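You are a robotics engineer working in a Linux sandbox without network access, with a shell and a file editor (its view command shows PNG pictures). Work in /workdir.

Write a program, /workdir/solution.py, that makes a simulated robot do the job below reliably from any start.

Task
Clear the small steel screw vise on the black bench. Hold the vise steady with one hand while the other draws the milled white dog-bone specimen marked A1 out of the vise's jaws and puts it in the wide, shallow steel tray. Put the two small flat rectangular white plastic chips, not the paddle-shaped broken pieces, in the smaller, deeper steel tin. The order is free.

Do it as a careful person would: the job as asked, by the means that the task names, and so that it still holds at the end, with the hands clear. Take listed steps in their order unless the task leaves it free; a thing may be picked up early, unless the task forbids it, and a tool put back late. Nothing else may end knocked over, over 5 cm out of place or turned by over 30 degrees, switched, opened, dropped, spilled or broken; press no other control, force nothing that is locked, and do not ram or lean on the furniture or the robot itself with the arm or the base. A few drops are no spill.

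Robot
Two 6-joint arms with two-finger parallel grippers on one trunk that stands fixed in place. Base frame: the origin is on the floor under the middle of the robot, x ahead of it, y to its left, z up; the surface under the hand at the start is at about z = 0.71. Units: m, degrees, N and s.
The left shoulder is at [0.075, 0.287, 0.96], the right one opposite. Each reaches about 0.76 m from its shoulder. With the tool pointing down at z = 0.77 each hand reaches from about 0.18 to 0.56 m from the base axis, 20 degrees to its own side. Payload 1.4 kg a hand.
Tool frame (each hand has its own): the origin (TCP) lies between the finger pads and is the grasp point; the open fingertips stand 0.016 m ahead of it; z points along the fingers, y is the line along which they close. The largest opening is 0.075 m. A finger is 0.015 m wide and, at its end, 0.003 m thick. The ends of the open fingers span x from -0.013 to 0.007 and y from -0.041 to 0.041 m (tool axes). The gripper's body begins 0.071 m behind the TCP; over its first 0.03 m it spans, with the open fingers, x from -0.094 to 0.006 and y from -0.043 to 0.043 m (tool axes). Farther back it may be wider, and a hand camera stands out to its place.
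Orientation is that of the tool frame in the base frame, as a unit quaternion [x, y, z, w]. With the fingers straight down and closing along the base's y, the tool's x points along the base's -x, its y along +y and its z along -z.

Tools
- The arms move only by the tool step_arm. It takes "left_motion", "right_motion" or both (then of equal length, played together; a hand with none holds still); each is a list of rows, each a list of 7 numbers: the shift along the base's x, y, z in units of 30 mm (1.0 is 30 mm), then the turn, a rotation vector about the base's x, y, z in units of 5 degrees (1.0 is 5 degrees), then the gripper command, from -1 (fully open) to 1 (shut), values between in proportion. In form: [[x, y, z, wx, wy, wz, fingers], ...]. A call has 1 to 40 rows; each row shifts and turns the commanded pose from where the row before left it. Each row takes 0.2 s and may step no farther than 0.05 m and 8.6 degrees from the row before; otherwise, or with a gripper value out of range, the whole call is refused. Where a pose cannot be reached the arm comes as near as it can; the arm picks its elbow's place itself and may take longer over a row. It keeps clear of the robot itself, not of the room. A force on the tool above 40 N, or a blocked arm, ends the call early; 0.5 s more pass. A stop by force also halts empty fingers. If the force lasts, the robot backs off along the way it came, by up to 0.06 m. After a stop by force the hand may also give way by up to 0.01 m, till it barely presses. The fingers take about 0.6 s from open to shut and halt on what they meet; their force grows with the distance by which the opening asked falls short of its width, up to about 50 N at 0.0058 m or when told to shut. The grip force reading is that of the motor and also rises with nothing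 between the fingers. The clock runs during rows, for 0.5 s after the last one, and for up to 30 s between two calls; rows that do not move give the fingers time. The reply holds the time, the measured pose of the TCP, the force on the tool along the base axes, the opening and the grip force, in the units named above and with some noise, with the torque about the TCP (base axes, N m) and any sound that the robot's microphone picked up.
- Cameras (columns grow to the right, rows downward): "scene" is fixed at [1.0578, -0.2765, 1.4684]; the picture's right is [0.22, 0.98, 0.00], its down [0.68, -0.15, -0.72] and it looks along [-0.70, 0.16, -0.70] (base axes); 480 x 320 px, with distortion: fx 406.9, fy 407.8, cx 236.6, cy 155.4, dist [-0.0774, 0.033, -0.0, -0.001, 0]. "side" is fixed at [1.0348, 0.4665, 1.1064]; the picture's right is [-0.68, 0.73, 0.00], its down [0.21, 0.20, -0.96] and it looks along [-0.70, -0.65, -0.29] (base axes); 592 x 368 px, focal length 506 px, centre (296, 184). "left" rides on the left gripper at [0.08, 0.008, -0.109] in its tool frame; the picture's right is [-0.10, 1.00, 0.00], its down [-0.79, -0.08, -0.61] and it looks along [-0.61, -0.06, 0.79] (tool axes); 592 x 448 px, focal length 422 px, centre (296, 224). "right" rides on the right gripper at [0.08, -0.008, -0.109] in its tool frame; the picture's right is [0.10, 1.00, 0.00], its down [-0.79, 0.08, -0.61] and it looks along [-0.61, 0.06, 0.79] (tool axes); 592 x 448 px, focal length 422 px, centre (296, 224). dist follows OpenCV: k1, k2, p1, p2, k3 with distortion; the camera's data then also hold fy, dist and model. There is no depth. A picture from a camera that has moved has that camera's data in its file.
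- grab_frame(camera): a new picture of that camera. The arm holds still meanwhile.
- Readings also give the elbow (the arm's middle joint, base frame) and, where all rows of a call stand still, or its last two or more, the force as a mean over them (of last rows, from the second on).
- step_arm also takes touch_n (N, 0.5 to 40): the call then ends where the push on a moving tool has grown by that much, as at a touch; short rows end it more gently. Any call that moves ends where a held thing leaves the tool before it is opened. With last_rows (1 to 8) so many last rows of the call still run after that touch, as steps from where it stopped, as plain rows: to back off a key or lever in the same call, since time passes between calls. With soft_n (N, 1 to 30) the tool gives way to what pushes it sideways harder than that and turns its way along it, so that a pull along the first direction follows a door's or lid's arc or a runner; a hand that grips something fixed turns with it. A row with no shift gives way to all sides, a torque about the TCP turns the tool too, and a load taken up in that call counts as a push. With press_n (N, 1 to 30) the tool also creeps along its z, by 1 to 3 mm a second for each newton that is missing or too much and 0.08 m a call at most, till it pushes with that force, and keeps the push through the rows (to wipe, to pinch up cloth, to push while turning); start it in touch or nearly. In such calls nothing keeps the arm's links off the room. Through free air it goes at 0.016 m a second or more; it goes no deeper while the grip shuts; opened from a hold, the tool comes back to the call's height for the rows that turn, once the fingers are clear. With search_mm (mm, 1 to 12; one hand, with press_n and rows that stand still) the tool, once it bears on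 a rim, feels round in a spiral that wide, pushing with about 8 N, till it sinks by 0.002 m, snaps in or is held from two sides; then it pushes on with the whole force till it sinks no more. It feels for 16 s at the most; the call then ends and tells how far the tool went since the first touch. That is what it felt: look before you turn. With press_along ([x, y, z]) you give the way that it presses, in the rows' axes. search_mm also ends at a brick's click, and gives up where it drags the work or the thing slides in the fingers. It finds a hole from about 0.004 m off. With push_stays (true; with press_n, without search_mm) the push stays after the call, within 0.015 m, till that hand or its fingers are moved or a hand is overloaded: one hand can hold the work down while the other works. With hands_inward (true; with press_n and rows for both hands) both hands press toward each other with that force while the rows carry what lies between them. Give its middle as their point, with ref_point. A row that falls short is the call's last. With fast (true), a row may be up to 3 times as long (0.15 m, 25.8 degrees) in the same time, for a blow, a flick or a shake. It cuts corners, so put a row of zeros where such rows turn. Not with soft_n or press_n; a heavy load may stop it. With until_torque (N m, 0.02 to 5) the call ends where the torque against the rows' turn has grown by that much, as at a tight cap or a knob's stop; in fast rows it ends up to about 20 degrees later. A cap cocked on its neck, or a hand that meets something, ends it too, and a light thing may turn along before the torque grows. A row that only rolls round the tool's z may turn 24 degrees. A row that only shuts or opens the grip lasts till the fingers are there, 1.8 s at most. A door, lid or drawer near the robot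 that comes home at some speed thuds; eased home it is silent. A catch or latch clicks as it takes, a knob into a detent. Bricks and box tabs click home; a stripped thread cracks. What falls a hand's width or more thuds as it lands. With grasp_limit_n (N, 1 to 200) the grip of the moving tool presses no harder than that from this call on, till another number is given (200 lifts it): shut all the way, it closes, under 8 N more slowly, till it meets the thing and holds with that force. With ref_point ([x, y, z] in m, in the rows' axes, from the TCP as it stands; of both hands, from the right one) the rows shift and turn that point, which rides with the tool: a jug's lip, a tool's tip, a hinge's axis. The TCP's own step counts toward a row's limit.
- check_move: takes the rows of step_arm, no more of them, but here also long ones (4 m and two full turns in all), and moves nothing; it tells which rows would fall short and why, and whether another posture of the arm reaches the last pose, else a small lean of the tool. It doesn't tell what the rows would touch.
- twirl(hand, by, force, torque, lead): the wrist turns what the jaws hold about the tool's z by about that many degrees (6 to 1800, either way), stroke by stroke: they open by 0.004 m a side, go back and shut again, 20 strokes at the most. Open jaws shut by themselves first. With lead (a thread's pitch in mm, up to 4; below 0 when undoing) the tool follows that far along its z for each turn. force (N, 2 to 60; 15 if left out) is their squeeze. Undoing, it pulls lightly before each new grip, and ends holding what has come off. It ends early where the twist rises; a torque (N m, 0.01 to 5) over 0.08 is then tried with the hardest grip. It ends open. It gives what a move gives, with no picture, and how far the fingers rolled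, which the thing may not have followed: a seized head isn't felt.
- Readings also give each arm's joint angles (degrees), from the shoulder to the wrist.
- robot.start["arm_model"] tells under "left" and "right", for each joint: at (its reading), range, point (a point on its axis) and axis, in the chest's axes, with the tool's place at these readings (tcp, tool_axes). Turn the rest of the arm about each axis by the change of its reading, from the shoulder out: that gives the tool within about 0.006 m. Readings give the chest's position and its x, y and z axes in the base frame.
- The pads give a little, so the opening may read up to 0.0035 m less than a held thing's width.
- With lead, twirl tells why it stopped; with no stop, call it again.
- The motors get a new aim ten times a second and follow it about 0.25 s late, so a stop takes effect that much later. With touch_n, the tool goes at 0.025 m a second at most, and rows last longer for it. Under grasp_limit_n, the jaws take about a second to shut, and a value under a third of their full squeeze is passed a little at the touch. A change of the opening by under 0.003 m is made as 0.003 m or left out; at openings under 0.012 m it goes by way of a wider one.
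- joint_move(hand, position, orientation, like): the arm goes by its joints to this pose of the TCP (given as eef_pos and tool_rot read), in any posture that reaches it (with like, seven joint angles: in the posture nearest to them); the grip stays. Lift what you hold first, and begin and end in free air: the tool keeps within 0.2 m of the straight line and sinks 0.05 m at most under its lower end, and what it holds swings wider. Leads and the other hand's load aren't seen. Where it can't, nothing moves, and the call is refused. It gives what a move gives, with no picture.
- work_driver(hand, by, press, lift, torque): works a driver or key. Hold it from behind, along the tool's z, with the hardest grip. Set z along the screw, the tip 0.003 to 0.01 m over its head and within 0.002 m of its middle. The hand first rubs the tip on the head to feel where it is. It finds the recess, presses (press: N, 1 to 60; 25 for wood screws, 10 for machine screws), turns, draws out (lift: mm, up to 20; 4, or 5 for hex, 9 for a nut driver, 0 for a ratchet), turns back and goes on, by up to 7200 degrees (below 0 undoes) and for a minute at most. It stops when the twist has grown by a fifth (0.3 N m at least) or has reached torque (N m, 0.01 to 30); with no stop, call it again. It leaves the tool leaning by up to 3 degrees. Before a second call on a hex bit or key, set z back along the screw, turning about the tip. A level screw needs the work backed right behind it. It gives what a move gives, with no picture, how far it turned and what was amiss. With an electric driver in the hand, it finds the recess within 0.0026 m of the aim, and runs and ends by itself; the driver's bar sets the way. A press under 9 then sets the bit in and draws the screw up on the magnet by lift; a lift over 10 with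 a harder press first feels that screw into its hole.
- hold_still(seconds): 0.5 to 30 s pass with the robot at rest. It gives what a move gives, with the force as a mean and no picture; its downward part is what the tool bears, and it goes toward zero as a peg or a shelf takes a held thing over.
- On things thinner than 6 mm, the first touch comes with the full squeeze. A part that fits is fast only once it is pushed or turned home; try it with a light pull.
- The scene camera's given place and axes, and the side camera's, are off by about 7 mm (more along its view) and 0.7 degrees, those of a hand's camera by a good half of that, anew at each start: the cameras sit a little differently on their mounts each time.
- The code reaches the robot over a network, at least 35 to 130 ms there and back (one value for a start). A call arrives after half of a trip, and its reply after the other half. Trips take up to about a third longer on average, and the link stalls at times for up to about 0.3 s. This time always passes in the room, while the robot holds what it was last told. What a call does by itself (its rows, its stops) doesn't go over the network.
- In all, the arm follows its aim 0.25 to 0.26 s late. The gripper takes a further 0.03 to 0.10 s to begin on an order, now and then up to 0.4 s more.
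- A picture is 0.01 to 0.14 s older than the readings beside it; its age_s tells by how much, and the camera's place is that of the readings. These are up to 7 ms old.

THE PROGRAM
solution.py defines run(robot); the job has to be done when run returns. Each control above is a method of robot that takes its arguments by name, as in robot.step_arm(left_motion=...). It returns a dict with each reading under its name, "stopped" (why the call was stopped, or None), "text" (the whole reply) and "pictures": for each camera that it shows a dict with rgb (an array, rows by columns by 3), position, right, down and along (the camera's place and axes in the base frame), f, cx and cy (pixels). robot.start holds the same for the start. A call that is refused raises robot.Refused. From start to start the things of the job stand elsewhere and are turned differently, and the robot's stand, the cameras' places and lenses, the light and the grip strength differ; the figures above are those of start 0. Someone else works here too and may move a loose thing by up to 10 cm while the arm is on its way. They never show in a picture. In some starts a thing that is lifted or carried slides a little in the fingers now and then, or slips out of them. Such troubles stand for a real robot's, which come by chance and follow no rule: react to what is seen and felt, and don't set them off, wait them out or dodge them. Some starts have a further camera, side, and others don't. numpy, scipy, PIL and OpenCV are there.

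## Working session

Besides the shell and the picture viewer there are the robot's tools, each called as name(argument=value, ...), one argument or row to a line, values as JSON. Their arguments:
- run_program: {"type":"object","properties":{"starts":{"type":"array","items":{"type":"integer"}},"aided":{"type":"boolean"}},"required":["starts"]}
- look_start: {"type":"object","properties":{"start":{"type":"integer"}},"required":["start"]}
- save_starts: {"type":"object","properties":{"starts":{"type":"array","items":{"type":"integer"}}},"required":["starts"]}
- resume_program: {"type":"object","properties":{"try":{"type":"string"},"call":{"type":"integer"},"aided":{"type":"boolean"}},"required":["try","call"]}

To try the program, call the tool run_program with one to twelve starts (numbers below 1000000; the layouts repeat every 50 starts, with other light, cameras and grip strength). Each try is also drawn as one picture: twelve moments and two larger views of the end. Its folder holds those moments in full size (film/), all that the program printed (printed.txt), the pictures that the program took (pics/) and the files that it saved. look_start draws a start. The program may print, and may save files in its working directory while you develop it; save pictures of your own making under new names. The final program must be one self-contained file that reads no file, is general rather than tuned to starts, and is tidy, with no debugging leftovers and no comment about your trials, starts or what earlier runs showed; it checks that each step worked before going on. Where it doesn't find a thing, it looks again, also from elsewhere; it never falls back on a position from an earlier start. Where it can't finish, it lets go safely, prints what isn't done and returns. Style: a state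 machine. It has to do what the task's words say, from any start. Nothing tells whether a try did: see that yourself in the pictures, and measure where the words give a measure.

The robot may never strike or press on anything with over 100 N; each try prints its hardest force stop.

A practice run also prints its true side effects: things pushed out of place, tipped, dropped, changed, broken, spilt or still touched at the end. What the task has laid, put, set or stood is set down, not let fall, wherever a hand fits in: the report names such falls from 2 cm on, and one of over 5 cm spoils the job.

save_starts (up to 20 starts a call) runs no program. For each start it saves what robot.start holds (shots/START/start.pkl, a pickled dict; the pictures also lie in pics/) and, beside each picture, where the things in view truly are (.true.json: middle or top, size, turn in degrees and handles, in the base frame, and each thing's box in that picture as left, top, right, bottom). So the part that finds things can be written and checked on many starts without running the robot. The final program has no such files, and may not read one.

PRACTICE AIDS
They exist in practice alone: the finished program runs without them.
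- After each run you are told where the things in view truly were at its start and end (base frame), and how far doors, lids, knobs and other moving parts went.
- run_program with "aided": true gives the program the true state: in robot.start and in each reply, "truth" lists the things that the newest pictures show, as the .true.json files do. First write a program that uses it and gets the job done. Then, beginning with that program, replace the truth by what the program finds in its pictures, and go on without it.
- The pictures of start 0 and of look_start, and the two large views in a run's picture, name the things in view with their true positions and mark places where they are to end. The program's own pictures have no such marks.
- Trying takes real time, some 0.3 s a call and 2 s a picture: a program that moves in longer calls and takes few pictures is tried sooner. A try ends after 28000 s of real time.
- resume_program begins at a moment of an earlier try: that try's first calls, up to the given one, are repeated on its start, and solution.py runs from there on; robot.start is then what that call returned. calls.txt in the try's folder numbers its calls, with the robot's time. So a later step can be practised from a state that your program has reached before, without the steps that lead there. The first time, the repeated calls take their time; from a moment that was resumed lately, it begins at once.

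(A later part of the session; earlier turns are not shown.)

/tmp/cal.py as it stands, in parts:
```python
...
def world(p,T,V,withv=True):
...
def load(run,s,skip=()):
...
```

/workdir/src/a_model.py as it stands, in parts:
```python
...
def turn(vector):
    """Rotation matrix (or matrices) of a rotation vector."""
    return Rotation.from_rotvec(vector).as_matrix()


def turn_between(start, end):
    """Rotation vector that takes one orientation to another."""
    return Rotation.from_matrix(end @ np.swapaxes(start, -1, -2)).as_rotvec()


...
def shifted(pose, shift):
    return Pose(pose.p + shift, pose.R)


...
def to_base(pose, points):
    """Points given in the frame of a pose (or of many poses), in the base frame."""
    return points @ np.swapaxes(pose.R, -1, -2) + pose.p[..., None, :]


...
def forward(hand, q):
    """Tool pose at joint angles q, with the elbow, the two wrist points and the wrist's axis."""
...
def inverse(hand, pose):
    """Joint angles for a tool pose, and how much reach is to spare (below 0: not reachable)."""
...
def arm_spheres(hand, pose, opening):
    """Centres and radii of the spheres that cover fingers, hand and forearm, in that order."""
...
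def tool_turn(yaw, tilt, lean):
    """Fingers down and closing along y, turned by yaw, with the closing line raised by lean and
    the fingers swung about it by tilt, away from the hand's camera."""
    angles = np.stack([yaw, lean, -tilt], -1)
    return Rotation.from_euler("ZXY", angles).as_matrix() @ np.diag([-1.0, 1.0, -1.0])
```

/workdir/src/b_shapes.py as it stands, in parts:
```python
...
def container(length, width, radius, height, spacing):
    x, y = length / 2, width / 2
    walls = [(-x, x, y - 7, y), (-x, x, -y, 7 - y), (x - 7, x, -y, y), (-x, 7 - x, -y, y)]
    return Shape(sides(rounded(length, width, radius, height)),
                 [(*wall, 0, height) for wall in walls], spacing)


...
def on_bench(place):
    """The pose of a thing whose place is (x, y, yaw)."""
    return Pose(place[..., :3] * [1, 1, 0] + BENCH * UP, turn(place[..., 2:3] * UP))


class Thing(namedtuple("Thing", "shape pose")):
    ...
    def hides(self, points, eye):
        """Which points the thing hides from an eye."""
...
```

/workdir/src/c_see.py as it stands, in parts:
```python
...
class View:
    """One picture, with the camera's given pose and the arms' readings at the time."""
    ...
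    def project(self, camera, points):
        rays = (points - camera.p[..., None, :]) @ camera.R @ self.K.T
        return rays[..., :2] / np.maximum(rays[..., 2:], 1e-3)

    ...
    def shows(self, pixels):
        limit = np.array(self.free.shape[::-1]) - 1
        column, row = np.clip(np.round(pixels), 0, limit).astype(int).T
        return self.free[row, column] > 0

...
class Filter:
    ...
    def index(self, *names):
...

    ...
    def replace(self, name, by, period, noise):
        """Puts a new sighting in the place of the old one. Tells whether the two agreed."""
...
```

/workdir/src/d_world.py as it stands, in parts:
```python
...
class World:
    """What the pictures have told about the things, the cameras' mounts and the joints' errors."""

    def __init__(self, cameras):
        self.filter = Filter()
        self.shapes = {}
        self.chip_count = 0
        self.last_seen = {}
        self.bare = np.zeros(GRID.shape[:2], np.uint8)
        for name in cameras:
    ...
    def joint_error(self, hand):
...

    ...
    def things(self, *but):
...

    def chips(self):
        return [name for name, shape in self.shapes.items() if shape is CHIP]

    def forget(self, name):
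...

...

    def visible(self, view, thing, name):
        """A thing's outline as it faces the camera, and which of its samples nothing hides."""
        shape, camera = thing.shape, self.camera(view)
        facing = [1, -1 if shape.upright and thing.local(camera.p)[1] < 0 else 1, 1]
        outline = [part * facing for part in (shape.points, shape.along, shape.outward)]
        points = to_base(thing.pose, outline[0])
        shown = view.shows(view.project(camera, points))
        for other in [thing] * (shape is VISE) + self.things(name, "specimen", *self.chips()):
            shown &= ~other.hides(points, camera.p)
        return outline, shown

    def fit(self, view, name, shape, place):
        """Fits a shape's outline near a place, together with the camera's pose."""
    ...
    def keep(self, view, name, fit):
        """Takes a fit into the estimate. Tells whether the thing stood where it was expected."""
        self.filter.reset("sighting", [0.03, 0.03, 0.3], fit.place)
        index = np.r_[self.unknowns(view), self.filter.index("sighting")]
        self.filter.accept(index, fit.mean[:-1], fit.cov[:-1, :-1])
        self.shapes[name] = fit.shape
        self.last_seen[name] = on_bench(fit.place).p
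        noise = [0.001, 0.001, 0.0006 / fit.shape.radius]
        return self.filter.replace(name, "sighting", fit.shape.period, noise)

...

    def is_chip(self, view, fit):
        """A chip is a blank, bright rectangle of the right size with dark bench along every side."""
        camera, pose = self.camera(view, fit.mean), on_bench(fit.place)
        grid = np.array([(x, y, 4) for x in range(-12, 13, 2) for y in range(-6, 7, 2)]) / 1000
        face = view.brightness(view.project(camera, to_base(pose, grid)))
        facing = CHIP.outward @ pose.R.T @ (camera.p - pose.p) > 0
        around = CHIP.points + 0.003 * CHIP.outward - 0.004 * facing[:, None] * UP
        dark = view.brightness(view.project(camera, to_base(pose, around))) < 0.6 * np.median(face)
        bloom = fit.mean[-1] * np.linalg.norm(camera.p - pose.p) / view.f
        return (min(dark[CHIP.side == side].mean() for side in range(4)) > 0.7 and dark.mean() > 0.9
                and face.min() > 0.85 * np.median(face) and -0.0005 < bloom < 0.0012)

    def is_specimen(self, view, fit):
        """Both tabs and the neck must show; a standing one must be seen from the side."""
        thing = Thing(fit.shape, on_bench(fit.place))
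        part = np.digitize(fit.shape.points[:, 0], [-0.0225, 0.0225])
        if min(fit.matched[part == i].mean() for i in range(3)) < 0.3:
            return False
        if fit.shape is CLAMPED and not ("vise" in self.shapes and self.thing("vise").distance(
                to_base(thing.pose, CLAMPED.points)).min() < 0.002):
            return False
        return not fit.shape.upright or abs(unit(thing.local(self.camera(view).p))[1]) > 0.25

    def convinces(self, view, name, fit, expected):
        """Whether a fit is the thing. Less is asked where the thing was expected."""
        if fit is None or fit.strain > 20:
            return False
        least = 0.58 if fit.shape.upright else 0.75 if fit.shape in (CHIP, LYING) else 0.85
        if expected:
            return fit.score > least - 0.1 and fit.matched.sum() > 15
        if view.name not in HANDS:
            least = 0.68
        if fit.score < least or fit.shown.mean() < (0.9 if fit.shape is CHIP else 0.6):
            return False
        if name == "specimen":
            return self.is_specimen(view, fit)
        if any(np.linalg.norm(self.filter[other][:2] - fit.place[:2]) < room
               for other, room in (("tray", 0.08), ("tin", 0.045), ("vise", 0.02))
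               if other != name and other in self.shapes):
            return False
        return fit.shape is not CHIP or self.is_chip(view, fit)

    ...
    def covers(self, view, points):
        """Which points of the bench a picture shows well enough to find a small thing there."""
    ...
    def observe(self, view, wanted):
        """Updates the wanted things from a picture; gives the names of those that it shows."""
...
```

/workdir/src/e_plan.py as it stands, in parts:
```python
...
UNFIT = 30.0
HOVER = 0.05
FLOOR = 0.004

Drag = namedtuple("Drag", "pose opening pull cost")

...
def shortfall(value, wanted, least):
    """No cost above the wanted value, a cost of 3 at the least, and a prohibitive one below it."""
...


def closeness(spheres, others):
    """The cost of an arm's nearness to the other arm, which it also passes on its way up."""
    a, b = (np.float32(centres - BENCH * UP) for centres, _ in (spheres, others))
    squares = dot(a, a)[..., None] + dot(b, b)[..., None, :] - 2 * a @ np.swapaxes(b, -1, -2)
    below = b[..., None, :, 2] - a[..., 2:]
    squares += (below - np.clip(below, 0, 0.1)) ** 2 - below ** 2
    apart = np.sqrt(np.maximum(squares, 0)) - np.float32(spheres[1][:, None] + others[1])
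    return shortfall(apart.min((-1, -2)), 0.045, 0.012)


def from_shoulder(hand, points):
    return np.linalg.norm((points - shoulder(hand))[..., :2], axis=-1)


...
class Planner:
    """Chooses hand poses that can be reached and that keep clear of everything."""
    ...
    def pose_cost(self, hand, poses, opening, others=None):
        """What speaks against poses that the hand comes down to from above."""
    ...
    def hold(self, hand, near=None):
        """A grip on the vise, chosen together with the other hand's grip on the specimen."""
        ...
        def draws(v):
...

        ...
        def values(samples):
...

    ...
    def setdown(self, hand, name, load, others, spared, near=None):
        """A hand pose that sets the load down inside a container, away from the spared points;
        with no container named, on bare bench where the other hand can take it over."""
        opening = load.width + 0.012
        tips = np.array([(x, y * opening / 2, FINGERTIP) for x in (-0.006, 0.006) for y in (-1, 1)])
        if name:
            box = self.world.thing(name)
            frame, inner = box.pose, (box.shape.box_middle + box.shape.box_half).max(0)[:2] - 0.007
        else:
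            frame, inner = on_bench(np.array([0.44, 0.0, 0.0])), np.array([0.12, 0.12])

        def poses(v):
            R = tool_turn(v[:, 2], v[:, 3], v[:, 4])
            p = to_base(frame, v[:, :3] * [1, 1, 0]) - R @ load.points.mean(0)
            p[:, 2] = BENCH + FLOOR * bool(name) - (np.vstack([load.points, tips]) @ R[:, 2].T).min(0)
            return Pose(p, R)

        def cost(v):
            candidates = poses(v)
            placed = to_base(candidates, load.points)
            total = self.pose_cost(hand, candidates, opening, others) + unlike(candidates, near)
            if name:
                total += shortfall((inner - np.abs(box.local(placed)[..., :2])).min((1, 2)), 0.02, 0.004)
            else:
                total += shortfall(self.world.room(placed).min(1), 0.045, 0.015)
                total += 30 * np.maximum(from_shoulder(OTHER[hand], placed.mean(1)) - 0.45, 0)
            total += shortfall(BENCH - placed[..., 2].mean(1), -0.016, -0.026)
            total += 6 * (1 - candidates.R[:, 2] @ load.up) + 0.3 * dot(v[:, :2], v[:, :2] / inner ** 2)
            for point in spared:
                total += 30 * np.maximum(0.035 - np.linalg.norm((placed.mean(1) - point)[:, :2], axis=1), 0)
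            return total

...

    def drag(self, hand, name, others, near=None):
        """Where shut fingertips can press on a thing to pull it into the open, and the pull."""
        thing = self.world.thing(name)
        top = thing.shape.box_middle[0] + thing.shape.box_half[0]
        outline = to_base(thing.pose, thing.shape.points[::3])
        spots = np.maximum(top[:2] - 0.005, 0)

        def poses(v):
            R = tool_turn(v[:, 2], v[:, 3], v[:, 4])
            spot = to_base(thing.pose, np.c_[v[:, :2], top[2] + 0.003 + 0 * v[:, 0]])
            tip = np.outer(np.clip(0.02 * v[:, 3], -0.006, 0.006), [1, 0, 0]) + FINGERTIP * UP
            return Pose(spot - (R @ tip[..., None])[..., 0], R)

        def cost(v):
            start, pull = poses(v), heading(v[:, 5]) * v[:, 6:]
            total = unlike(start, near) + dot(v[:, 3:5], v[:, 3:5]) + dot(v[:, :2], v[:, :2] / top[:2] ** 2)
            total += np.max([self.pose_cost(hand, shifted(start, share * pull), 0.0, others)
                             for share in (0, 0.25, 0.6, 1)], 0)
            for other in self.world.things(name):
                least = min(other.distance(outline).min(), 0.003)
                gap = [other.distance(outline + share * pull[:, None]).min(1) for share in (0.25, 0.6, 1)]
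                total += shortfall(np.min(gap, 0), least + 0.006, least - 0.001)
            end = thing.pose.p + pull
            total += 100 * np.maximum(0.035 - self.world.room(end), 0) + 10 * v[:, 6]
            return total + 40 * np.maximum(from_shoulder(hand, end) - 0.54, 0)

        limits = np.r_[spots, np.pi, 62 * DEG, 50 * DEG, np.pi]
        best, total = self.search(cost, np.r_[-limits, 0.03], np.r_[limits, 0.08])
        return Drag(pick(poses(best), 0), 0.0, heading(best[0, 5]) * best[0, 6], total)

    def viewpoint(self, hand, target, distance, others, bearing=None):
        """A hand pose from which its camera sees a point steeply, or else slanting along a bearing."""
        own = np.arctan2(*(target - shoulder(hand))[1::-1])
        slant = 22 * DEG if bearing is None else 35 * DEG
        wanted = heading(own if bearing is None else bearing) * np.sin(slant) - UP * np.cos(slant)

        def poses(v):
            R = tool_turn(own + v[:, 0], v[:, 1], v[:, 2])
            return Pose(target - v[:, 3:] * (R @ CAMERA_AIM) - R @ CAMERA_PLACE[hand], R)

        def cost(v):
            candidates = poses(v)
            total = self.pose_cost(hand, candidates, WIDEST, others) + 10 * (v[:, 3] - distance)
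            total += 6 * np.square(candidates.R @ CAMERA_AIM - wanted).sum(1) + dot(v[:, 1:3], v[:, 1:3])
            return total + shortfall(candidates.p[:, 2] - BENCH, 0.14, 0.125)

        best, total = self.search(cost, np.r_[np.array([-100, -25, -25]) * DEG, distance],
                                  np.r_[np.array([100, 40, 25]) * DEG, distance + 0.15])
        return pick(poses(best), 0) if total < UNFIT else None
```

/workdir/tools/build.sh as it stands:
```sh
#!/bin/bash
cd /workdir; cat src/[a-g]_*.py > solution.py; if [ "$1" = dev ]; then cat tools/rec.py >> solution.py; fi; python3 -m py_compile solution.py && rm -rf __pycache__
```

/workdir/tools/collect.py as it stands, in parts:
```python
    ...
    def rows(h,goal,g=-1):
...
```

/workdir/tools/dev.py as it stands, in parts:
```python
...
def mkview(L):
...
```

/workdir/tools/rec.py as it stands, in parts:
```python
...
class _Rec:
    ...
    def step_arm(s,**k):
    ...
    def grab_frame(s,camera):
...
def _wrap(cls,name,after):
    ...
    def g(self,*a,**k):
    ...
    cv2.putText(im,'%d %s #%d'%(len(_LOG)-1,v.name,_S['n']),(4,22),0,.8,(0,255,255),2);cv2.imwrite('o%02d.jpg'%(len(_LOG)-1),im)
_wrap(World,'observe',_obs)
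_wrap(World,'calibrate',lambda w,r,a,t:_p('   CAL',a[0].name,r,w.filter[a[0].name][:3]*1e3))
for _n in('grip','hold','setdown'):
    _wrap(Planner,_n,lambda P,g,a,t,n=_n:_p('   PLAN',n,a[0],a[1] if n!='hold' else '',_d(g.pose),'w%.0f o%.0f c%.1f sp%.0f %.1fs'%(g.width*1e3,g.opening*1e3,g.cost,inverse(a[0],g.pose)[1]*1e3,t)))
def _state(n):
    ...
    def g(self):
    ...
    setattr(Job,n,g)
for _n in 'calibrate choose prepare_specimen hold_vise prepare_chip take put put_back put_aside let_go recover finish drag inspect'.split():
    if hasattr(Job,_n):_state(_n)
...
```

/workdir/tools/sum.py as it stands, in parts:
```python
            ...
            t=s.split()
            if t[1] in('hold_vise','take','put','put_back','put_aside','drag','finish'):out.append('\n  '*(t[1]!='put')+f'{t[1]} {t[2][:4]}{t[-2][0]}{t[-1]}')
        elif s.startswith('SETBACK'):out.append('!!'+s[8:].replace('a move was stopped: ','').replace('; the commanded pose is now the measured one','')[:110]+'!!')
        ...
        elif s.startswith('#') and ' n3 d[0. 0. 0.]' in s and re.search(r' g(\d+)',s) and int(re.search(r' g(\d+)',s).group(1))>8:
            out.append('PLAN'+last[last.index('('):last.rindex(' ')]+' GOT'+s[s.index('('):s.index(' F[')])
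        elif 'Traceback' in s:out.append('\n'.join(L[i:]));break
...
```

```bash
cd /workdir && cat > src/f_move.py <<'E'
# ------------------------------------------------------------------------------------- moving

CRUISE = BENCH + 0.135
PARKED = {hand: Pose(np.array([0.17, 0.52 * side, 0.93]), tool_turn(np.pi / 2 * side, 0.0, 0.0))
          for hand, side in SIDE.items()}
STILL = [0.0] * 6


class Setback(Exception):
    """A step did not work out and has to be tried anew."""


def alike(a, b, within):
    return (np.linalg.norm((a.p - b.p)[:2]) < within
            and np.linalg.norm(turn_between(a.R, b.R)) < 10 * DEG)


class Arms:
    """Moves the hands to true poses, allowing for the joints' errors and friction."""

    def __init__(self, robot, world):
        self.robot, self.world, self.reading = robot, world, robot.start
        self.asked = dict.fromkeys(HANDS, WIDEST)

    def joints(self, hand):
        R = Rotation.from_quat(self.reading[hand + "_tool_rot"]).as_matrix()
        return inverse(hand, Pose(np.array(self.reading[hand + "_eef_pos"], float), R))[0]

    def pose(self, hand):
        return forward(hand, self.joints(hand) + self.world.joint_error(hand))[0]

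    def opening(self, hand):
        return self.reading[hand + "_grip_width"]

    def grips_something(self, hand):
        return self.asked[hand] == 0 and self.opening(hand) > 0.0006

    def spheres(self, hand):
        return arm_spheres(hand, self.pose(hand), self.opening(hand))

    def view(self, camera):
        picture = self.robot.grab_frame(camera=camera)["pictures"][camera]
        return View(camera, picture, {hand: self.joints(hand) for hand in HANDS},
                    {hand: self.opening(hand) for hand in HANDS})

    def path(self, hand, start, end, pace):
        """Poses to command between two true poses: even in the joints, and never sagging."""
        first, last = (inverse(hand, pose)[0] - self.world.joint_error(hand) for pose in (start, end))
        last = np.clip(last, JOINT_LOW, JOINT_HIGH)
        for count in range(1, 200):
            path = forward(hand, np.linspace(first, last, count + 1))[0]
            line = np.linspace(path.p[0], path.p[-1], count + 1)
            path.p[:, 2] = np.maximum(path.p[:, 2], line[:, 2])
            if alike(start, end, 0.09):
                path = Pose(line, path.R)
            if np.linalg.norm(rows_of(path).reshape(-1, 3), axis=1).max() <= pace:
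                break
        return path

    def play(self, rows, rest=1, **options):
        """Plays rows for one or both hands, with the fingers as they were last asked."""
        length = max(map(len, rows.values())) + rest
        padded = {hand: [[*map(float, row), 1 - 2 * self.asked[hand] / WIDEST]
                         for row in [*own, *[STILL] * (length - len(own))]] for hand, own in rows.items()}
        for begin in range(0, length, 40):
            motions = {hand + "_motion": own[begin:begin + 40] for hand, own in padded.items()}
            try:
                self.reading = self.robot.step_arm(**motions, **options)
            except self.robot.Refused as refusal:
                raise Setback(f"a move was refused: {refusal}") from refusal
            if self.reading["stopped"]:
                raise Setback(f"a move was {self.reading['stopped']}")

    def fingers(self, hand, opening, **options):
        self.asked[hand] = float(opening)
        self.play({hand: []}, rest=3, **options)

    def slide(self, hand, goal, pace=0.65, **options):
        self.play({hand: rows_of(self.path(hand, self.pose(hand), goal, pace))}, **options)

    def settle(self, hand, goal, within):
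        for _ in range(4):
            if np.linalg.norm(self.pose(hand).p - goal.p) < within:
                return
            self.slide(hand, goal)

    def rise(self, hand):
        """Lifts the hand straight up to cruising height, the first part with care."""
        start = self.pose(hand)
        for step in (0.02, 0.04, 1, 1):
            height = self.pose(hand).p[2]
            if height > CRUISE - 0.012:
                return
            self.slide(hand, shifted(start, (min(height + step, CRUISE) - start.p[2]) * UP))

    def passes_clear(self, hand, start, end):
        """Whether the way between two poses keeps clear of the other arm."""
        joints = np.linspace(inverse(hand, start)[0], inverse(hand, end)[0], 25)
        spheres = arm_spheres(hand, forward(hand, joints)[0], max(self.opening(hand), self.asked[hand]))
        apart = separation(spheres, self.spheres(OTHER[hand]))
        return apart.min() > min(0.025, apart[0] - 0.003, apart[-1] - 0.003)

    def travel(self, hand, goal):
        """Takes a hand up, across above everything on the bench, and down to its goal."""
        self.rise(hand)
        start, above = self.pose(hand), shifted(goal, max(CRUISE - goal.p[2], 0) * UP)
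        aside = [-0.04, 0.13 * SIDE[hand], 0.02]
        for stops in ([above], [shifted(start, aside), shifted(above, aside), above]):
            if all(self.passes_clear(hand, *leg) for leg in zip([start] + stops, stops)):
                break
        else:
            raise Setback(f"the other arm is in the {hand} hand's way")
        for stop in stops:
            self.slide(hand, stop, 0.8 if self.grips_something(hand) else 1.4, rest=2)
        if goal.p[2] < CRUISE:
            self.slide(hand, goal, rest=2)

    def park(self, hand):
        if np.linalg.norm(self.pose(hand).p - PARKED[hand].p) > 0.08:
            self.travel(hand, PARKED[hand])

    def descend(self, hand, goal, touch=False):
        """Lowers the hand to a pose in shrinking steps; with touch, on until it rests on something.
        Tells whether it got there."""
        bottom = goal.p[2] - 0.012 * touch
        stalls = 0
        for _ in range(24):
            now = self.pose(hand)
            height, aside = now.p[2] - goal.p[2], np.linalg.norm((now.p - goal.p)[:2])
            if now.p[2] < bottom + 0.0015 and aside < 0.003 or stalls == (2 if height < 0.008 else 4):
                break
            step = np.clip(0.4 * height, 0.003, 0.015) * (aside < 0.002 + 0.15 * abs(height))
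            aim = max(now.p[2] - step, bottom)
            self.slide(hand, shifted(goal, (aim - goal.p[2]) * UP))
            stuck = now.p[2] - self.pose(hand).p[2] < 0.0007
            stalls = stalls + 1 if stuck and step else stalls * stuck
        error = self.pose(hand).p - goal.p
        return error[2] < 0.011 and np.linalg.norm(error[:2]) < 0.006


def rows_of(path):
    """The steps along a path in step_arm's units."""
    return np.c_[np.diff(path.p, axis=0) / 0.03, turn_between(path.R[:-1], path.R[1:]) / (5 * DEG)]


E
cat > src/g_job.py <<'E'
# ------------------------------------------------------------------------------------ the job

CONTAINER = {"specimen": "tray", "chip": "tin"}
USUAL_HAND = {"specimen": "right", "chip": "left"}
LOOK_DISTANCE = {"tray": 0.38, "tin": 0.33, "vise": 0.3, "specimen": 0.28, "chip": 0.27}
GENTLE_GRIP, FIRM_GRIP = 20, 200
MOST_TRIES, MOST_SETBACKS = 8, 24

# A thing in the fingers: its corners and which way is up in the tool's frame, its width between
# the pads, and the hand's pose when it was gripped.
Load = namedtuple("Load", "points up width origin")


def kind_of(name):
    return name.split()[0]


def bearings(kind, hand):
    """Directions to look along, best first. Something that stands on edge shows only from aside."""
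    degrees = (-60, -85, 20) if kind == "specimen" else (None, -65, 30)
    return [angle and angle * DEG * SIDE[hand] for angle in degrees]


def as_load(thing, pose, width):
    """A thing as it sits in the hand once the fingers have squared and centred it."""
    signs = np.array(list(np.ndindex(2, 2, 2))) * 2 - 1
    corners = to_base(thing.pose, thing.shape.box_middle + thing.shape.box_half * signs)
    axes = np.vstack([thing.pose.R.T, -thing.pose.R.T]) @ pose.R
    square = turn(np.cross(axes[axes[:, 1].argmax()], [0, 1, 0]))
    points = ((corners - pose.p) @ pose.R - [0, 0, 0.01]) @ square.T + [0, 0, 0.01]
    return Load(points - points.mean(0) * [0, 1, 0], square @ pose.R[2], width, pose)


class Job:
    """The state machine. Each state is a method that returns the next one."""

    def __init__(self, robot):
        cameras = list(robot.start["pictures"])
        self.fixed_cameras = [camera for camera in cameras if camera not in HANDS]
        self.world = World(cameras)
        self.arms = Arms(robot, self.world)
        self.planner = Planner(self.world)
        self.left_to_do = Counter(specimen=1, chip=2)
        self.tries = Counter()
        self.seen_by = {hand: set() for hand in HANDS}
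        self.unsearched = GRID[:0, 0]
        self.kind = self.name = self.hand = self.holder = self.load = None
        self.drawn = False
        self.put_at = []

    def run(self):
        state, setbacks = self.calibrate, 0
        while state and setbacks < MOST_SETBACKS + 4:
            try:
                state = state()
            except Setback as trouble:
                print(f"Setback: {trouble}.")
                setbacks += 1
                if setbacks >= MOST_SETBACKS:
                    self.tries.update(dict.fromkeys(CONTAINER, MOST_TRIES))
                state = self.recover
        for kind, count in self.left_to_do.items():
            if count:
                print(f"Not done: {count} {kind} still to be put in the {CONTAINER[kind]}.")

    # Looking

    def picture(self, hand):
        """Takes a picture with a hand's camera; gives the names of the things that it shows."""
        wanted = {"tray", "tin", "vise", "chip"}
        if self.left_to_do["specimen"] and not (self.load and self.kind == "specimen"):
            wanted.add("specimen")
        view = self.arms.view(hand)
        seen = self.world.observe(view, wanted)
        self.seen_by[hand] |= seen
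        self.unsearched = self.unsearched[~self.world.covers(view, self.unsearched)]
        return seen

    def look(self, hand, target, kind, attempt=0):
        """Takes a picture of a place from where a thing of that kind shows well."""
        if OTHER[hand] != self.holder:
            self.arms.park(OTHER[hand])
        pose = self.planner.viewpoint(hand, target, LOOK_DISTANCE[kind], bearings(kind, hand)[attempt],
                                      self.arms.spheres(OTHER[hand]), self.load)
        if pose is None:
            return set()
        if not self.load:
            self.arms.rise(hand)
            self.arms.asked[hand] = WIDEST
        self.arms.travel(hand, pose)
        return self.picture(hand)

    def overview(self, kinds):
        for camera in self.fixed_cameras:
            self.world.observe(self.arms.view(camera), kinds)

    def known(self, kind):
        """The things of a kind that a hand's camera has seen."""
        return [name for name in self.world.shapes
                if kind_of(name) == kind and any(name in seen for seen in self.seen_by.values())]

    def find(self, kind, hand):
        """Searches for a thing: where it was last seen, then ever farther from there."""
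        if kind not in CONTAINER and kind not in self.world.shapes:
            self.overview({kind})
        hint = self.world.last_seen.get(kind, np.array([0.52, 0.1 * SIDE[hand], BENCH]))
        for attempt in range(3):
            self.unsearched = GRID[14:80:7, 20:-15:7].reshape(-1, 3)
            target, looker = hint, hand
            for _ in range(12):
                if self.known(kind):
                    return
                self.look(looker, target, kind, attempt)
                self.unsearched = self.unsearched[np.linalg.norm(self.unsearched - target, axis=1) > 0.03]
                if not len(self.unsearched):
                    break
                target = self.unsearched[np.linalg.norm(self.unsearched - hint, axis=1).argmin()]
                alone = self.holder or self.load
                looker = hand if alone or target[1] * SIDE[hand] > -0.12 else OTHER[hand]
        if not self.known(kind):
            raise Setback(f"no {kind} was found")

    def confirm(self, hand, name):
        """Whether a hand's camera sees a thing from one of the usual directions."""
        for attempt in range(3):
            if name in self.world.shapes and name in self.look(
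                    hand, self.world.thing(name).pose.p, kind_of(name), attempt):
                return True
        return False

    def approach(self, hand, name, plan):
        """Hovers over the pose that plan(near) gives, looks and plans again till that stays put."""
        if name not in self.seen_by[hand]:
            self.confirm(hand, name)
        goal, confirmed = None, False
        for _ in range(5):
            if name not in self.world.shapes:
                raise Setback(f"the {kind_of(name)} is no longer where it was")
            last, goal = goal, plan(goal.pose if goal else None)
            if goal.cost >= UNFIT:
                raise Setback(f"the {hand} hand has no way to the {kind_of(name)}")
            hover = shifted(goal.pose, (HOVER + 0.03 * bool(self.load)) * UP)
            if not self.load:
                self.arms.asked[hand] = goal.opening
            if not alike(self.arms.pose(hand), hover, 0.025):
                self.arms.travel(hand, hover)
            self.arms.slide(hand, hover, rest=2)
            if confirmed and alike(last.pose, goal.pose, 0.02):
                self.arms.settle(hand, hover, 0.005)
                return goal
            confirmed = name in self.picture(hand) or self.confirm(hand, name)
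            if not confirmed:
                self.world.forget(name)
        raise Setback(f"the {kind_of(name)} does not stay put")

    # Gripping

    def lower(self, hand, pose, touch=False):
        if not self.arms.descend(hand, pose, touch):
            raise Setback(f"the {hand} hand did not get down to its place")

    def close_on(self, hand, name, width, tolerance):
        self.arms.fingers(hand, 0.0, grasp_limit_n=GENTLE_GRIP)
        if not self.arms.grips_something(hand) or abs(self.arms.opening(hand) - width + 0.0007) > tolerance:
            raise Setback(f"the {hand} hand's fingers did not close on the {kind_of(name)}")

    def release(self, hand):
        """Opens a hand just enough to let go, and lifts it."""
        if self.arms.grips_something(hand):
            self.arms.fingers(hand, min(self.arms.opening(hand) + 0.013, WIDEST))
        if hand == self.hand:
            self.load = None
        self.arms.rise(hand)
        if hand == self.holder:
            self.holder = None

    def set_down(self, pose):
        """Lowers the load, checks that it is still held, and lets go; gives where it lies."""
        self.lower(self.hand, pose)
        if not self.arms.grips_something(self.hand):
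            raise Setback(f"the {self.kind} is no longer in the fingers")
        return to_base(self.arms.pose(self.hand), self.load.points).mean(0) * [1, 1, 0] + BENCH * UP

    def free_the_holder(self):
        """Takes the hand on the vise away, with the working hand out of its way."""
        if self.holder:
            holder = self.holder
            self.arms.rise(self.hand)
            pose = self.arms.pose(self.hand)
            if separation(self.arms.spheres(holder), self.arms.spheres(self.hand), 0.15) < 0.05:
                self.arms.slide(self.hand, shifted(pose, [-0.03, 0.15 * SIDE[self.hand], 0]))
            self.release(holder)
            self.arms.park(holder)

    # States

    def calibrate(self):
        """Checks the hands' cameras against the fingers and gets an overview."""
        for hand in HANDS:
            for yaw in (0, 25, 50):
                swing = turn(yaw * DEG * SIDE[hand] * UP)
                self.arms.travel(hand, Pose(PARKED[hand].p - [yaw / 1000, 0, 0], swing @ PARKED[hand].R))
                if self.world.calibrate(self.arms.view(hand)):
                    break
        self.overview({"tray", "tin", "vise"})
        return self.choose

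    def choose(self):
        """Picks what to do next; what has given trouble waits for the rest."""
        kinds = [kind for kind in CONTAINER if self.left_to_do[kind] and self.tries[kind] < MOST_TRIES]
        if not kinds:
            return self.finish
        self.kind = min(kinds, key=lambda kind: self.tries[kind] // 3)
        self.tries[self.kind] += 1
        return self.locate

    def locate(self):
        """Finds the thing, its container and the vise."""
        hand = USUAL_HAND[self.kind]
        self.find(CONTAINER[self.kind], hand)
        if "vise" not in self.world.shapes:
            self.find("vise", hand)
        if "specimen" not in self.world.last_seen:
            vise = self.world.thing("vise").pose
            self.world.last_seen["specimen"] = vise.p + 0.08 * vise.R[:, 0]
            self.planner.crowded_from = vise.p[0] + 0.1
        self.find(self.kind, hand)
        if self.kind == "specimen" and not self.drawn:
            self.find("tin", OTHER[hand])
            self.find("vise", OTHER[hand])
        return self.assign

    def assign(self):
        """Picks the hand and the means: a grip if possible, else a drag into the open first."""
        usual, best = USUAL_HAND[self.kind], (UNFIT, None, None, None)
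        grip, dear = (self.take, 4) if self.drawn or self.kind == "chip" else (self.hold_vise, 14)
        for state, hand, extra in ((grip, usual, 0), (self.drag, usual, dear),
                                   (grip, OTHER[usual], 10), (self.drag, OTHER[usual], dear + 5)):
            extra += 2 * self.tries[state, hand]
            for name in self.known(self.kind) if extra < best[0] else []:
                if state == self.hold_vise:
                    plan = self.planner.hold(OTHER[hand])
                else:
                    plan = (self.planner.drag if state == self.drag else self.planner.grip)(hand, name)
                if plan.cost < UNFIT and (not best[1] or plan.cost + extra < best[0]):
                    best = (plan.cost + extra, state, hand, name)
        _, state, hand, name = best
        if not state:
            for name in self.known(self.kind):
                self.world.forget(name)
            raise Setback(f"neither hand can get at the {self.kind}")
        self.hand, self.name = hand, name
        self.tries[state, hand] += 1
        return state

    def drag(self):
        """Presses a fingertip on a thing that cannot be gripped and pulls it into the open."""
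        hand, name = self.hand, self.name
        self.arms.park(OTHER[hand])
        drag = self.approach(hand, name, lambda near: self.planner.drag(hand, name, near))
        self.lower(hand, drag.pose, touch=True)
        self.world.last_seen[self.kind] = self.world.thing(name).pose.p + drag.pull
        self.world.forget(name)
        self.arms.slide(hand, shifted(self.arms.pose(hand), drag.pull), 0.15, press_n=3, press_along=[0, 0, -1])
        return self.let_go

    def hold_vise(self):
        """The other hand takes hold of the vise's body, leaving room for the one that draws."""
        holder = OTHER[self.hand]

        def plan(near):
            if "specimen" not in self.world.shapes:
                raise Setback("the specimen is no longer where it was")
            return self.planner.hold(holder, near)

        self.arms.park(self.hand)
        grip = self.approach(holder, "vise", plan)
        self.lower(holder, grip.pose)
        self.close_on(holder, "vise", grip.width, 0.005)
        self.holder = holder
        return self.take

    def take(self):
        """Grips the chosen thing and draws it up and clear."""
        hand, name = self.hand, self.name
        if not self.holder:
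            self.arms.park(OTHER[hand])
        others = self.arms.spheres(OTHER[hand])
        grip = self.approach(hand, name, lambda near: self.planner.grip(hand, name, others, near))
        thing = self.world.thing(name)
        self.world.last_seen[self.kind] = thing.pose.p
        self.world.forget(name)
        self.lower(hand, grip.pose, touch=not thing.shape.upright)
        self.close_on(hand, name, grip.width, 0.0015)
        if not thing.shape.upright:
            self.arms.fingers(hand, 0.0, grasp_limit_n=FIRM_GRIP)
        self.load = as_load(thing, self.arms.pose(hand), grip.width)
        self.tries["put"] = 0
        self.arms.rise(hand)
        if not self.arms.grips_something(hand):
            raise Setback(f"the {self.kind} did not come up with the hand")
        self.drawn |= self.kind == "specimen"
        return self.put

    def put(self):
        """Sets the held thing down inside its container."""
        hand, box = self.hand, CONTAINER[self.kind]

        def plan(near):
            return self.planner.setdown(hand, box, self.load, self.arms.spheres(OTHER[hand]), self.put_at, near)

        self.find(box, hand)
        if hand != USUAL_HAND[self.kind] or plan(None).cost > 5:
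            self.free_the_holder()
            if plan(None).cost >= UNFIT:
                return self.hand_over
        self.put_at.append(self.set_down(self.approach(hand, box, plan).pose))
        self.left_to_do[self.kind] -= 1
        self.tries = Counter({kind: self.tries[kind] for kind in CONTAINER if kind != self.kind})
        self.world.last_seen.pop(self.kind)
        return self.let_go

    def hand_over(self):
        """Sets the held thing down on bare bench, for the hand that can reach its container."""
        hand = self.hand
        self.look(hand, MIDDLE.p, "tin")
        goal = self.planner.setdown(hand, None, self.load, self.arms.spheres(OTHER[hand]), [])
        if goal.cost >= UNFIT:
            raise Setback(f"there is no room to hand the {self.kind} over")
        self.arms.travel(hand, shifted(goal.pose, HOVER * UP))
        self.world.last_seen[self.kind] = self.set_down(goal.pose)
        return self.let_go

    def put_back(self):
        """Returns the held thing to where it was taken from."""
        self.arms.travel(self.hand, shifted(self.load.origin, HOVER * UP))
        self.arms.descend(self.hand, self.load.origin)
        return self.let_go

    def let_go(self):
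        """Frees both hands and lifts them, the working hand first."""
        if self.hand:
            self.release(self.hand)
        self.free_the_holder()
        for hand in HANDS:
            self.release(hand)
        return self.choose

    def recover(self):
        """After a setback, what is still held is set down; anything else begins anew."""
        if self.load and self.arms.grips_something(self.hand):
            self.tries["put"] += 1
            if self.tries["put"] < 6:
                return self.put if self.tries["put"] < 3 else self.put_back
        elif self.load:
            self.world.last_seen[self.kind] = self.arms.pose(self.hand).p * [1, 1, 0] + BENCH * UP
        return self.let_go

    def finish(self):
        for hand in HANDS:
            self.arms.park(hand)


def run(robot):
    Job(robot).run()
E
python3 - <<'E'
p='src/e_plan.py';s=open(p).read()
a=s.index('def closeness(');b=s.index('def from_shoulder')
s=s[:a]+'''def separation(spheres, others, lift=0.0):
    """How near an arm comes to the other arm, on a way up by lift."""
    a, b = (np.float32(centres - BENCH * UP) for centres, _ in (spheres, others))
    squares = dot(a, a)[..., None] + dot(b, b)[..., None, :] - 2 * a @ np.swapaxes(b, -1, -2)
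    below = b[..., None, :, 2] - a[..., 2:]
    squares += (below - np.clip(below, 0, lift)) ** 2 - below ** 2
    return (np.sqrt(np.maximum(squares, 0)) - np.float32(spheres[1][:, None] + others[1])).min((-1, -2))


def closeness(spheres, others):
    return shortfall(separation(spheres, others, 0.12), 0.045, 0.012)


'''+s[b:]
s=s.replace('def drag(self, hand, name, others, near=None):','def drag(self, hand, name, near=None):')
s=s.replace("self.pose_cost(hand, shifted(start, share * pull), 0.0, others)","self.pose_cost(hand, shifted(start, share * pull), 0.0)")
s=s.replace("def viewpoint(self, hand, target, distance, others, bearing=None):","def viewpoint(self, hand, target, distance, bearing, others, load):")
s=s.replace('''            return total + shortfall(candidates.p[:, 2] - BENCH, 0.14, 0.125)
''','''            if load:
                total += 20 * (1 - candidates.R[:, 2] @ load.up)
                total += shortfall(to_base(candidates, load.points)[..., 2].min(1) - BENCH, 0.12, 0.1)
            return total + shortfall(candidates.p[:, 2] - BENCH, 0.14, 0.125)
''')
s=s.replace("frame, inner = on_bench(np.array([0.44, 0.0, 0.0])), np.array([0.12, 0.12])","frame, inner = MIDDLE, np.array([0.12, 0.12])")
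s=s.replace("FLOOR = 0.004\n","FLOOR = 0.004\nMIDDLE = on_bench(np.array([0.44, 0.0, 0.0]))\n")
s=s.replace("            p[:, 2] = BENCH + FLOOR * bool(name) - (np.vstack([load.points, tips]) @ R[:, 2].T).min(0)\n","            p[:, 2] = level - (np.vstack([load.points, tips]) @ R[:, 2].T).min(0)\n")
s=s.replace("        opening = load.width + 0.012\n","        opening, level = load.width + 0.012, BENCH + FLOOR * bool(name) + 0.004\n")
s=s.replace("shortfall(BENCH - placed[..., 2].mean(1), -0.016, -0.026)","shortfall(level - placed[..., 2].mean(1), -0.011, -0.018)")
open(p,'w').write(s)

p='src/d_world.py';s=open(p).read()
a=s.index('    def is_chip(');b=s.index('    def is_specimen(')
s=s[:a]+'''    def is_chip(self, view, fit):
        """A chip is a blank, bright rectangle of the right size with dark bench along every side."""
        camera, pose = self.camera(view, fit.mean), on_bench(fit.place)

        def brightness(points):
            points = to_base(pose, points)
            return view.brightness(view.project(camera, points)), self.unhidden(view, points, self.fixtures())

        face, shown = brightness(np.array([(x, y, 4) for x in range(-12, 13, 2) for y in range(-6, 7, 2)]) / 1000)
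        if shown.mean() < 0.7:
            return False
        face = face[shown]
        facing = CHIP.outward @ pose.R.T @ (camera.p - pose.p) > 0
        around, shown = brightness(CHIP.points + 0.003 * CHIP.outward - 0.004 * facing[:, None] * UP)
        dark = around < 0.6 * np.median(face)
        bloom = fit.mean[-1] * np.linalg.norm(camera.p - pose.p) / view.f
        return (min(dark[CHIP.side == side].mean() for side in range(4)) > 0.3 and dark.mean() > 0.6
                and min((dark | ~shown)[CHIP.side == side].mean() for side in range(4)) > 0.7
                and dark[shown].mean() > 0.88 and np.percentile(face, 3) > 0.85 * np.median(face)
                and -0.0005 < bloom < 0.0012)

'''+s[b:]
s=s.replace('''        shown = view.shows(view.project(camera, points))
        for other in [thing] * (shape is VISE) + self.things(name, "specimen", *self.chips()):
            shown &= ~other.hides(points, camera.p)
        return outline, shown
''','''        return outline, self.unhidden(view, points, [thing] * (shape is VISE) + self.fixtures(name))
''')
s=s.replace('''    def visible(self''','''    def unhidden(self, view, points, things):
        camera = self.camera(view)
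        shown = view.shows(view.project(camera, points))
        for thing in things:
            shown &= ~thing.hides(points, camera.p)
        return shown

    def visible(self''')
s=s.replace('''    def chips(self):''','''    def fixtures(self, *but):
        """The things that are tall enough to hide others."""
        return self.things("specimen", *self.chips(), *but)

    def chips(self):''')
s=s.replace("fit.shown.mean() < (0.9 if fit.shape is CHIP else 0.6)","fit.shown.mean() < (0.7 if fit.shape is CHIP else 0.6)")
s=s.replace("        self.last_seen[name] = on_bench(fit.place).p\n","        self.last_seen[name.split()[0]] = on_bench(fit.place).p\n")
open(p,'w').write(s)

p='tools/rec.py';s=open(p).read()
s=s.replace("for _n in('grip','hold','setdown'):","for _n in('grip','hold','setdown','drag'):")
s=s.replace("'w%.0f o%.0f c%.1f sp%.0f %.1fs'%(g.width*1e3,","'w%s o%.0f c%.1f sp%.0f %.1fs'%(round(g.width*1e3) if n!='drag' else np.round(g.pull[:2]*1e3),")
s=s.replace("'calibrate choose prepare_specimen hold_vise prepare_chip take put put_back put_aside let_go recover finish drag inspect'","'calibrate choose locate assign hold_vise take put put_back hand_over let_go recover finish drag inspect'")
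s=s.replace("_wrap(World,'observe',_obs)","""_o=World.observe
def _observe(w,v,wanted):
    _LOG[-1]+=((w.filter.names.copy(),w.filter.mean.copy(),w.filter.cov.copy(),{n:[k for k in'VISE TRAY TIN CHIP STANDING LYING CLAMPED'.split() if globals()[k] is s][0] for n,s in w.shapes.items()},set(wanted)),);return _o(w,v,wanted)
World.observe=_observe
_wrap(World,'observe',_obs)""")
open(p,'w').write(s)
p='tools/sum.py';s=open(p).read();s=s.replace("'put_aside'","'hand_over'").replace("out.append('PLAN'+last[last.index('('):last.rindex(' ')]+' GOT'+s[s.index('('):s.index(' F[')])","""
            if not out[-1].startswith('('):
                a=[float(x) for x in re.findall(r'-?[\\d.]+',last[last.index('('):])[:3]];b=[float(x) for x in re.findall(r'-?[\\d.]+',s[s.index('('):])[:3]]
                out.append(last[last.index('('):last.rindex(' ')]+' d(%.0f %.0f %.0f)'%tuple(y-x for x,y in zip(a,b))+s[s.index(')')+1:s.index(' F[')])""".lstrip('\n').lstrip());open(p,'w').write(s)
E
cat >> tools/dev.py <<'E'
def restore(d,i):
    """World before picture i of run dir d, its view, wanted set, log entry"""
    L=pickle.load(open(f'/workdir/runs/{d}/log.pkl','rb'))[i];w=World(['left','right']);f=w.filter
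    f.names,f.mean,f.cov,sh,wanted=L[5];w.shapes={n:globals()[k] for n,k in sh.items()};w.chip_count=50
    return w,mkview(L),wanted,L
E
tools/build.sh dev
```

```text
(no output)
```

run_program(
  starts=[3,21,23,25],
  aided=true,
)

```text
start 3: the program ran to its end; ended at 318 s after 188 calls; force stops 0; side effects: none; picture: runs/015_start3/film.png
truly, at the start (base frame, m): lower grip middle [0.557, 0.047, 0.732], turned -90.0 degrees; dog-bone specimen middle [0.644, 0.049, 0.721], turned -94.0 degrees; steel sample tray middle [0.481, -0.191, 0.727], turned 88.0 degrees; plastic offcut middle [0.598, 0.131, 0.712], turned 61.0 degrees; scrap tin middle [0.451, 0.349, 0.735], turned -24.0 degrees; plastic offcut middle [0.584, 0.179, 0.712], turned -62.0 degrees; lower grip clamp screw middle [0.579, 0.127, 0.74], turned to 480.0 degrees (shut 0.0, open 1320.0); lower grip jaw middle [0.58, 0.062, 0.739], slid to 0.002 (shut 0.0, open 0.006); green buffer plunger middle [0.68, 0.187, 0.764], slid to -0.0 (shut 0.0, open 0.019); red buffer plunger middle [0.688, 0.3, 0.764], slid to -0.0 (shut 0.0, open 0.019); spring buffer middle [0.68, 0.187, 0.73], turned -68.0 degrees; spent specimen piece middle [0.665, 0.125, 0.711], turned -180.0 degrees; blue buffer plunger middle [0.708, 0.247, 0.764], slid to -0.0 (shut 0.0, open 0.019); first strip end middle [0.67, 0.004, 0.711], turned to 0.0 degrees (shut 0.0, open 90.0); medium lab beaker middle [0.71, -0.09, 0.757], turned -80.0 degrees; spring buffer middle [0.688, 0.3, 0.73], turned -104.0 degrees
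truly, at the end (base frame, m): lower grip middle [0.558, 0.049, 0.732], turned -95.0 degrees; dog-bone specimen middle [0.46, -0.194, 0.724], turned -48.0 degrees; steel sample tray middle [0.481, -0.191, 0.727], turned 89.0 degrees; plastic offcut middle [0.473, 0.353, 0.718], turned 133.0 degrees; scrap tin middle [0.451, 0.349, 0.735], turned -24.0 degrees; plastic offcut middle [0.447, 0.349, 0.716], turned 46.0 degrees
truly, parts that move: lower grip clamp screw turns from 0 (shut) to 1320 (open) degrees: 480 at the start, 479.6 to 485.7 on the way, 482.4 at the end; lower grip jaw slides from 0 (shut) to 6 (open) mm: 2 at the start, 2 to 2 on the way, 2 at the end; green buffer plunger slides from 0 (shut) to 19 (open) mm: -0 at the start, -0 to -0 on the way, -0 at the end; red buffer plunger slides from 0 (shut) to 19 (open) mm: -0 at the start, -0 to -0 on the way, -0 at the end; blue buffer plunger slides from 0 (shut) to 19 (open) mm: -0 at the start, -0 to -0 on the way, -0 at the end; first strip end turns from 0 (shut) to 90 (open) degrees: 0 at the start, 0 to 0 on the way, 0 at the end; stirrer plate heat dial turns from 270 (shut) to 0 (open) degrees: 270 at the start, 270 to 270 on the way, 270 at the end; second strip end turns from 0 (shut) to 90 (open) degrees: 0 at the start, 0 to 0 on the way, 0 at the end
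Setback: the chip is no longer where it was.

start 21: the program ran to its end; ended at 2639 s after 870 calls; force stops 0; side effects: none; picture: runs/015_start21/film.png
truly, at the start (base frame, m): lower grip middle [0.557, -0.003, 0.732], turned -90.0 degrees; dog-bone specimen middle [0.644, -0.001, 0.721], turned -94.0 degrees; steel sample tray middle [0.476, -0.237, 0.727], turned 123.0 degrees; plastic offcut middle [0.462, 0.097, 0.712], turned 80.0 degrees; scrap tin middle [0.467, 0.343, 0.735], turned -54.0 degrees; plastic offcut middle [0.59, 0.105, 0.712], turned 163.0 degrees; lower grip clamp screw middle [0.579, 0.077, 0.74], turned to 480.0 degrees (shut 0.0, open 1320.0); lower grip jaw middle [0.58, 0.012, 0.739], slid to 0.002 (shut 0.0, open 0.006); green buffer plunger middle [0.68, 0.137, 0.764], slid to -0.0 (shut 0.0, open 0.019); red buffer plunger middle [0.688, 0.25, 0.764], slid to -0.0 (shut 0.0, open 0.019); spring buffer middle [0.68, 0.137, 0.73], turned -68.0 degrees; blue buffer plunger middle [0.708, 0.197, 0.764], slid to -0.0 (shut 0.0, open 0.019); spring buffer middle [0.688, 0.25, 0.73], turned -104.0 degrees; spent specimen piece middle [0.665, 0.075, 0.711], turned 180.0 degrees; spring buffer middle [0.708, 0.197, 0.73], turned -81.0 degrees; spent specimen piece middle [0.7, 0.085, 0.711], turned 5.0 degrees
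truly, at the end (base frame, m): lower grip middle [0.557, -0.003, 0.732], turned -90.0 degrees; dog-bone specimen middle [0.644, -0.001, 0.721], turned -94.0 degrees; steel sample tray middle [0.476, -0.237, 0.727], turned 123.0 degrees; plastic offcut middle [0.461, 0.348, 0.716], turned -150.0 degrees; scrap tin middle [0.467, 0.343, 0.735], turned -54.0 degrees; plastic offcut middle [0.481, 0.324, 0.716], turned -151.0 degrees
truly, parts that move: lower grip clamp screw turns from 0 (shut) to 1320 (open) degrees: 480 at the start, 480 to 480 on the way, 480 at the end; lower grip jaw slides from 0 (shut) to 6 (open) mm: 2 at the start, 2 to 2 on the way, 2 at the end; green buffer plunger slides from 0 (shut) to 19 (open) mm: -0 at the start, -0 to -0 on the way, -0 at the end; red buffer plunger slides from 0 (shut) to 19 (open) mm: -0 at the start, -0 to -0 on the way, -0 at the end; blue buffer plunger slides from 0 (shut) to 19 (open) mm: -0 at the start, -0 to -0 on the way, -0 at the end; small spanner jaw slides from 0 (shut) to 12 (open) mm: -0 at the start, -0 to -0 on the way, -0 at the end; small spanner thumb screw turns from 0 (shut) to 1440 (open) degrees: 0 at the start, 0 to 0 on the way, 0 at the end; first strip end turns from 0 (shut) to 90 (open) degrees: 0 at the start, 0 to 0 on the way, 0 at the end
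Setback: no tray was found.
Setback: no tray was found.
Setback: no tray was found.
Setback: no tray was found.
Setback: no tray was found.
Setback: no tray was found.
Setback: no tray was found.
Setback: no tray was found.
Not done: 1 specimen still to be put in the tray.

start 23: the program ran to its end; ended at 432 s after 239 calls; force stops 0; side effects: none; picture: runs/015_start23/film.png
truly, at the start (base frame, m): lower grip middle [0.607, 0.047, 0.732], turned -90.0 degrees; dog-bone specimen middle [0.694, 0.049, 0.721], turned -94.0 degrees; steel sample tray middle [0.551, -0.305, 0.727], turned 125.0 degrees; plastic offcut middle [0.463, 0.113, 0.712], turned -40.0 degrees; scrap tin middle [0.474, 0.306, 0.735], turned -171.0 degrees; plastic offcut middle [0.523, 0.127, 0.712], turned 149.0 degrees; lower grip clamp screw middle [0.629, 0.127, 0.74], turned to 480.0 degrees (shut 0.0, open 1320.0); lower grip jaw middle [0.63, 0.062, 0.739], slid to 0.002 (shut 0.0, open 0.006); green buffer plunger middle [0.73, 0.187, 0.764], slid to -0.0 (shut 0.0, open 0.019); spent specimen piece middle [0.715, 0.125, 0.711], turned -180.0 degrees; spring buffer middle [0.73, 0.187, 0.73], turned -68.0 degrees; red buffer plunger middle [0.738, 0.3, 0.764], slid to -0.0 (shut 0.0, open 0.019); blue buffer plunger middle [0.758, 0.247, 0.764], slid to -0.0 (shut 0.0, open 0.019)
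truly, at the end (base frame, m): lower grip middle [0.607, 0.049, 0.732], turned -86.0 degrees; dog-bone specimen middle [0.573, -0.301, 0.724], turned 79.0 degrees; steel sample tray middle [0.551, -0.305, 0.727], turned 125.0 degrees; plastic offcut middle [0.466, 0.307, 0.716], turned -71.0 degrees; scrap tin middle [0.474, 0.306, 0.735], turned -171.0 degrees; plastic offcut middle [0.497, 0.314, 0.716], turned 102.0 degrees
truly, parts that move: lower grip clamp screw turns from 0 (shut) to 1320 (open) degrees: 480 at the start, 480 to 480 on the way, 480 at the end; lower grip jaw slides from 0 (shut) to 6 (open) mm: 2 at the start, 2 to 2 on the way, 2 at the end; green buffer plunger slides from 0 (shut) to 19 (open) mm: -0 at the start, -0 to -0 on the way, -0 at the end; red buffer plunger slides from 0 (shut) to 19 (open) mm: -0 at the start, -0 to -0 on the way, -0 at the end; blue buffer plunger slides from 0 (shut) to 19 (open) mm: -0 at the start, -0 to -0 on the way, -0 at the end; stirrer plate heat dial turns from 270 (shut) to 0 (open) degrees: 270 at the start, 270 to 270 on the way, 270 at the end; stirrer plate stir dial turns from 0 (shut) to 180 (open) degrees: 0 at the start, 0 to 0 on the way, 0 at the end; first strip end turns from 0 (shut) to 90 (open) degrees: 0 at the start, 0 to 0 on the way, 0 at the end
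Setback: the vise is no longer where it was.
Setback: the right hand has no way to the vise.
Setback: the specimen is no longer where it was.

start 25: the program ran to its end; ended at 885 s after 450 calls; force stops 0; side effects: none; picture: runs/015_start25/film.png
truly, at the start (base frame, m): lower grip middle [0.557, -0.053, 0.732], turned -90.0 degrees; dog-bone specimen middle [0.644, -0.051, 0.721], turned -94.0 degrees; steel sample tray middle [0.472, -0.241, 0.727], turned 160.0 degrees; plastic offcut middle [0.505, 0.185, 0.712], turned 5.0 degrees; scrap tin middle [0.493, 0.306, 0.735], turned -53.0 degrees; plastic offcut middle [0.624, -0.012, 0.712], turned 44.0 degrees; lower grip jaw middle [0.58, -0.038, 0.739], slid to 0.002 (shut 0.0, open 0.006); lower grip clamp screw middle [0.579, 0.027, 0.74], turned to 480.0 degrees (shut 0.0, open 1320.0); first strip end middle [0.67, -0.096, 0.711], turned to 0.0 degrees (shut 0.0, open 90.0); green buffer plunger middle [0.68, 0.087, 0.764], slid to -0.0 (shut 0.0, open 0.019); aluminium strip middle [0.67, -0.046, 0.711], turned -90.0 degrees
truly, at the end (base frame, m): lower grip middle [0.559, -0.052, 0.732], turned -88.0 degrees; dog-bone specimen middle [0.457, -0.242, 0.715], turned 137.0 degrees; steel sample tray middle [0.472, -0.241, 0.727], turned 160.0 degrees; plastic offcut middle [0.492, 0.311, 0.716], turned 29.0 degrees; scrap tin middle [0.493, 0.306, 0.735], turned -53.0 degrees; plastic offcut middle [0.502, 0.289, 0.716], turned 51.0 degrees; emergency stop knob middle [0.557, 0.721, 0.855], turned to -0.0 degrees (shut 0.0, open 45.0); small spanner middle [0.491, 0.751, 0.714], turned -86.0 degrees
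truly, parts that move: lower grip jaw slides from 0 (shut) to 6 (open) mm: 2 at the start, 2 to 2 on the way, 2 at the end; lower grip clamp screw turns from 0 (shut) to 1320 (open) degrees: 480 at the start, 479.5 to 480 on the way, 479.5 at the end; first strip end turns from 0 (shut) to 90 (open) degrees: 0 at the start, 0 to 0 on the way, 0 at the end; green buffer plunger slides from 0 (shut) to 19 (open) mm: -0 at the start, -0 to 0.8 on the way, -0 at the end; emergency stop knob turns from 0 (shut) to 45 (open) degrees: -0 at the start, -0 to -0 on the way, -0 at the end; small spanner jaw slides from 0 (shut) to 12 (open) mm: -0 at the start, -0 to -0 on the way, -0 at the end; small spanner thumb screw turns from 0 (shut) to 1440 (open) degrees: 0 at the start, 0 to 0 on the way, 0 at the end; second strip end turns from 0 (shut) to 90 (open) degrees: 0 at the start, 0 to 0 on the way, 0 at the end
Setback: the right hand's fingers did not close on the specimen.
Setback: the chip is no longer where it was.
Setback: a move was stopped in row 16 (left hand): the arm was blocked (hand on something outside); the commanded pose is now the measured one.
```

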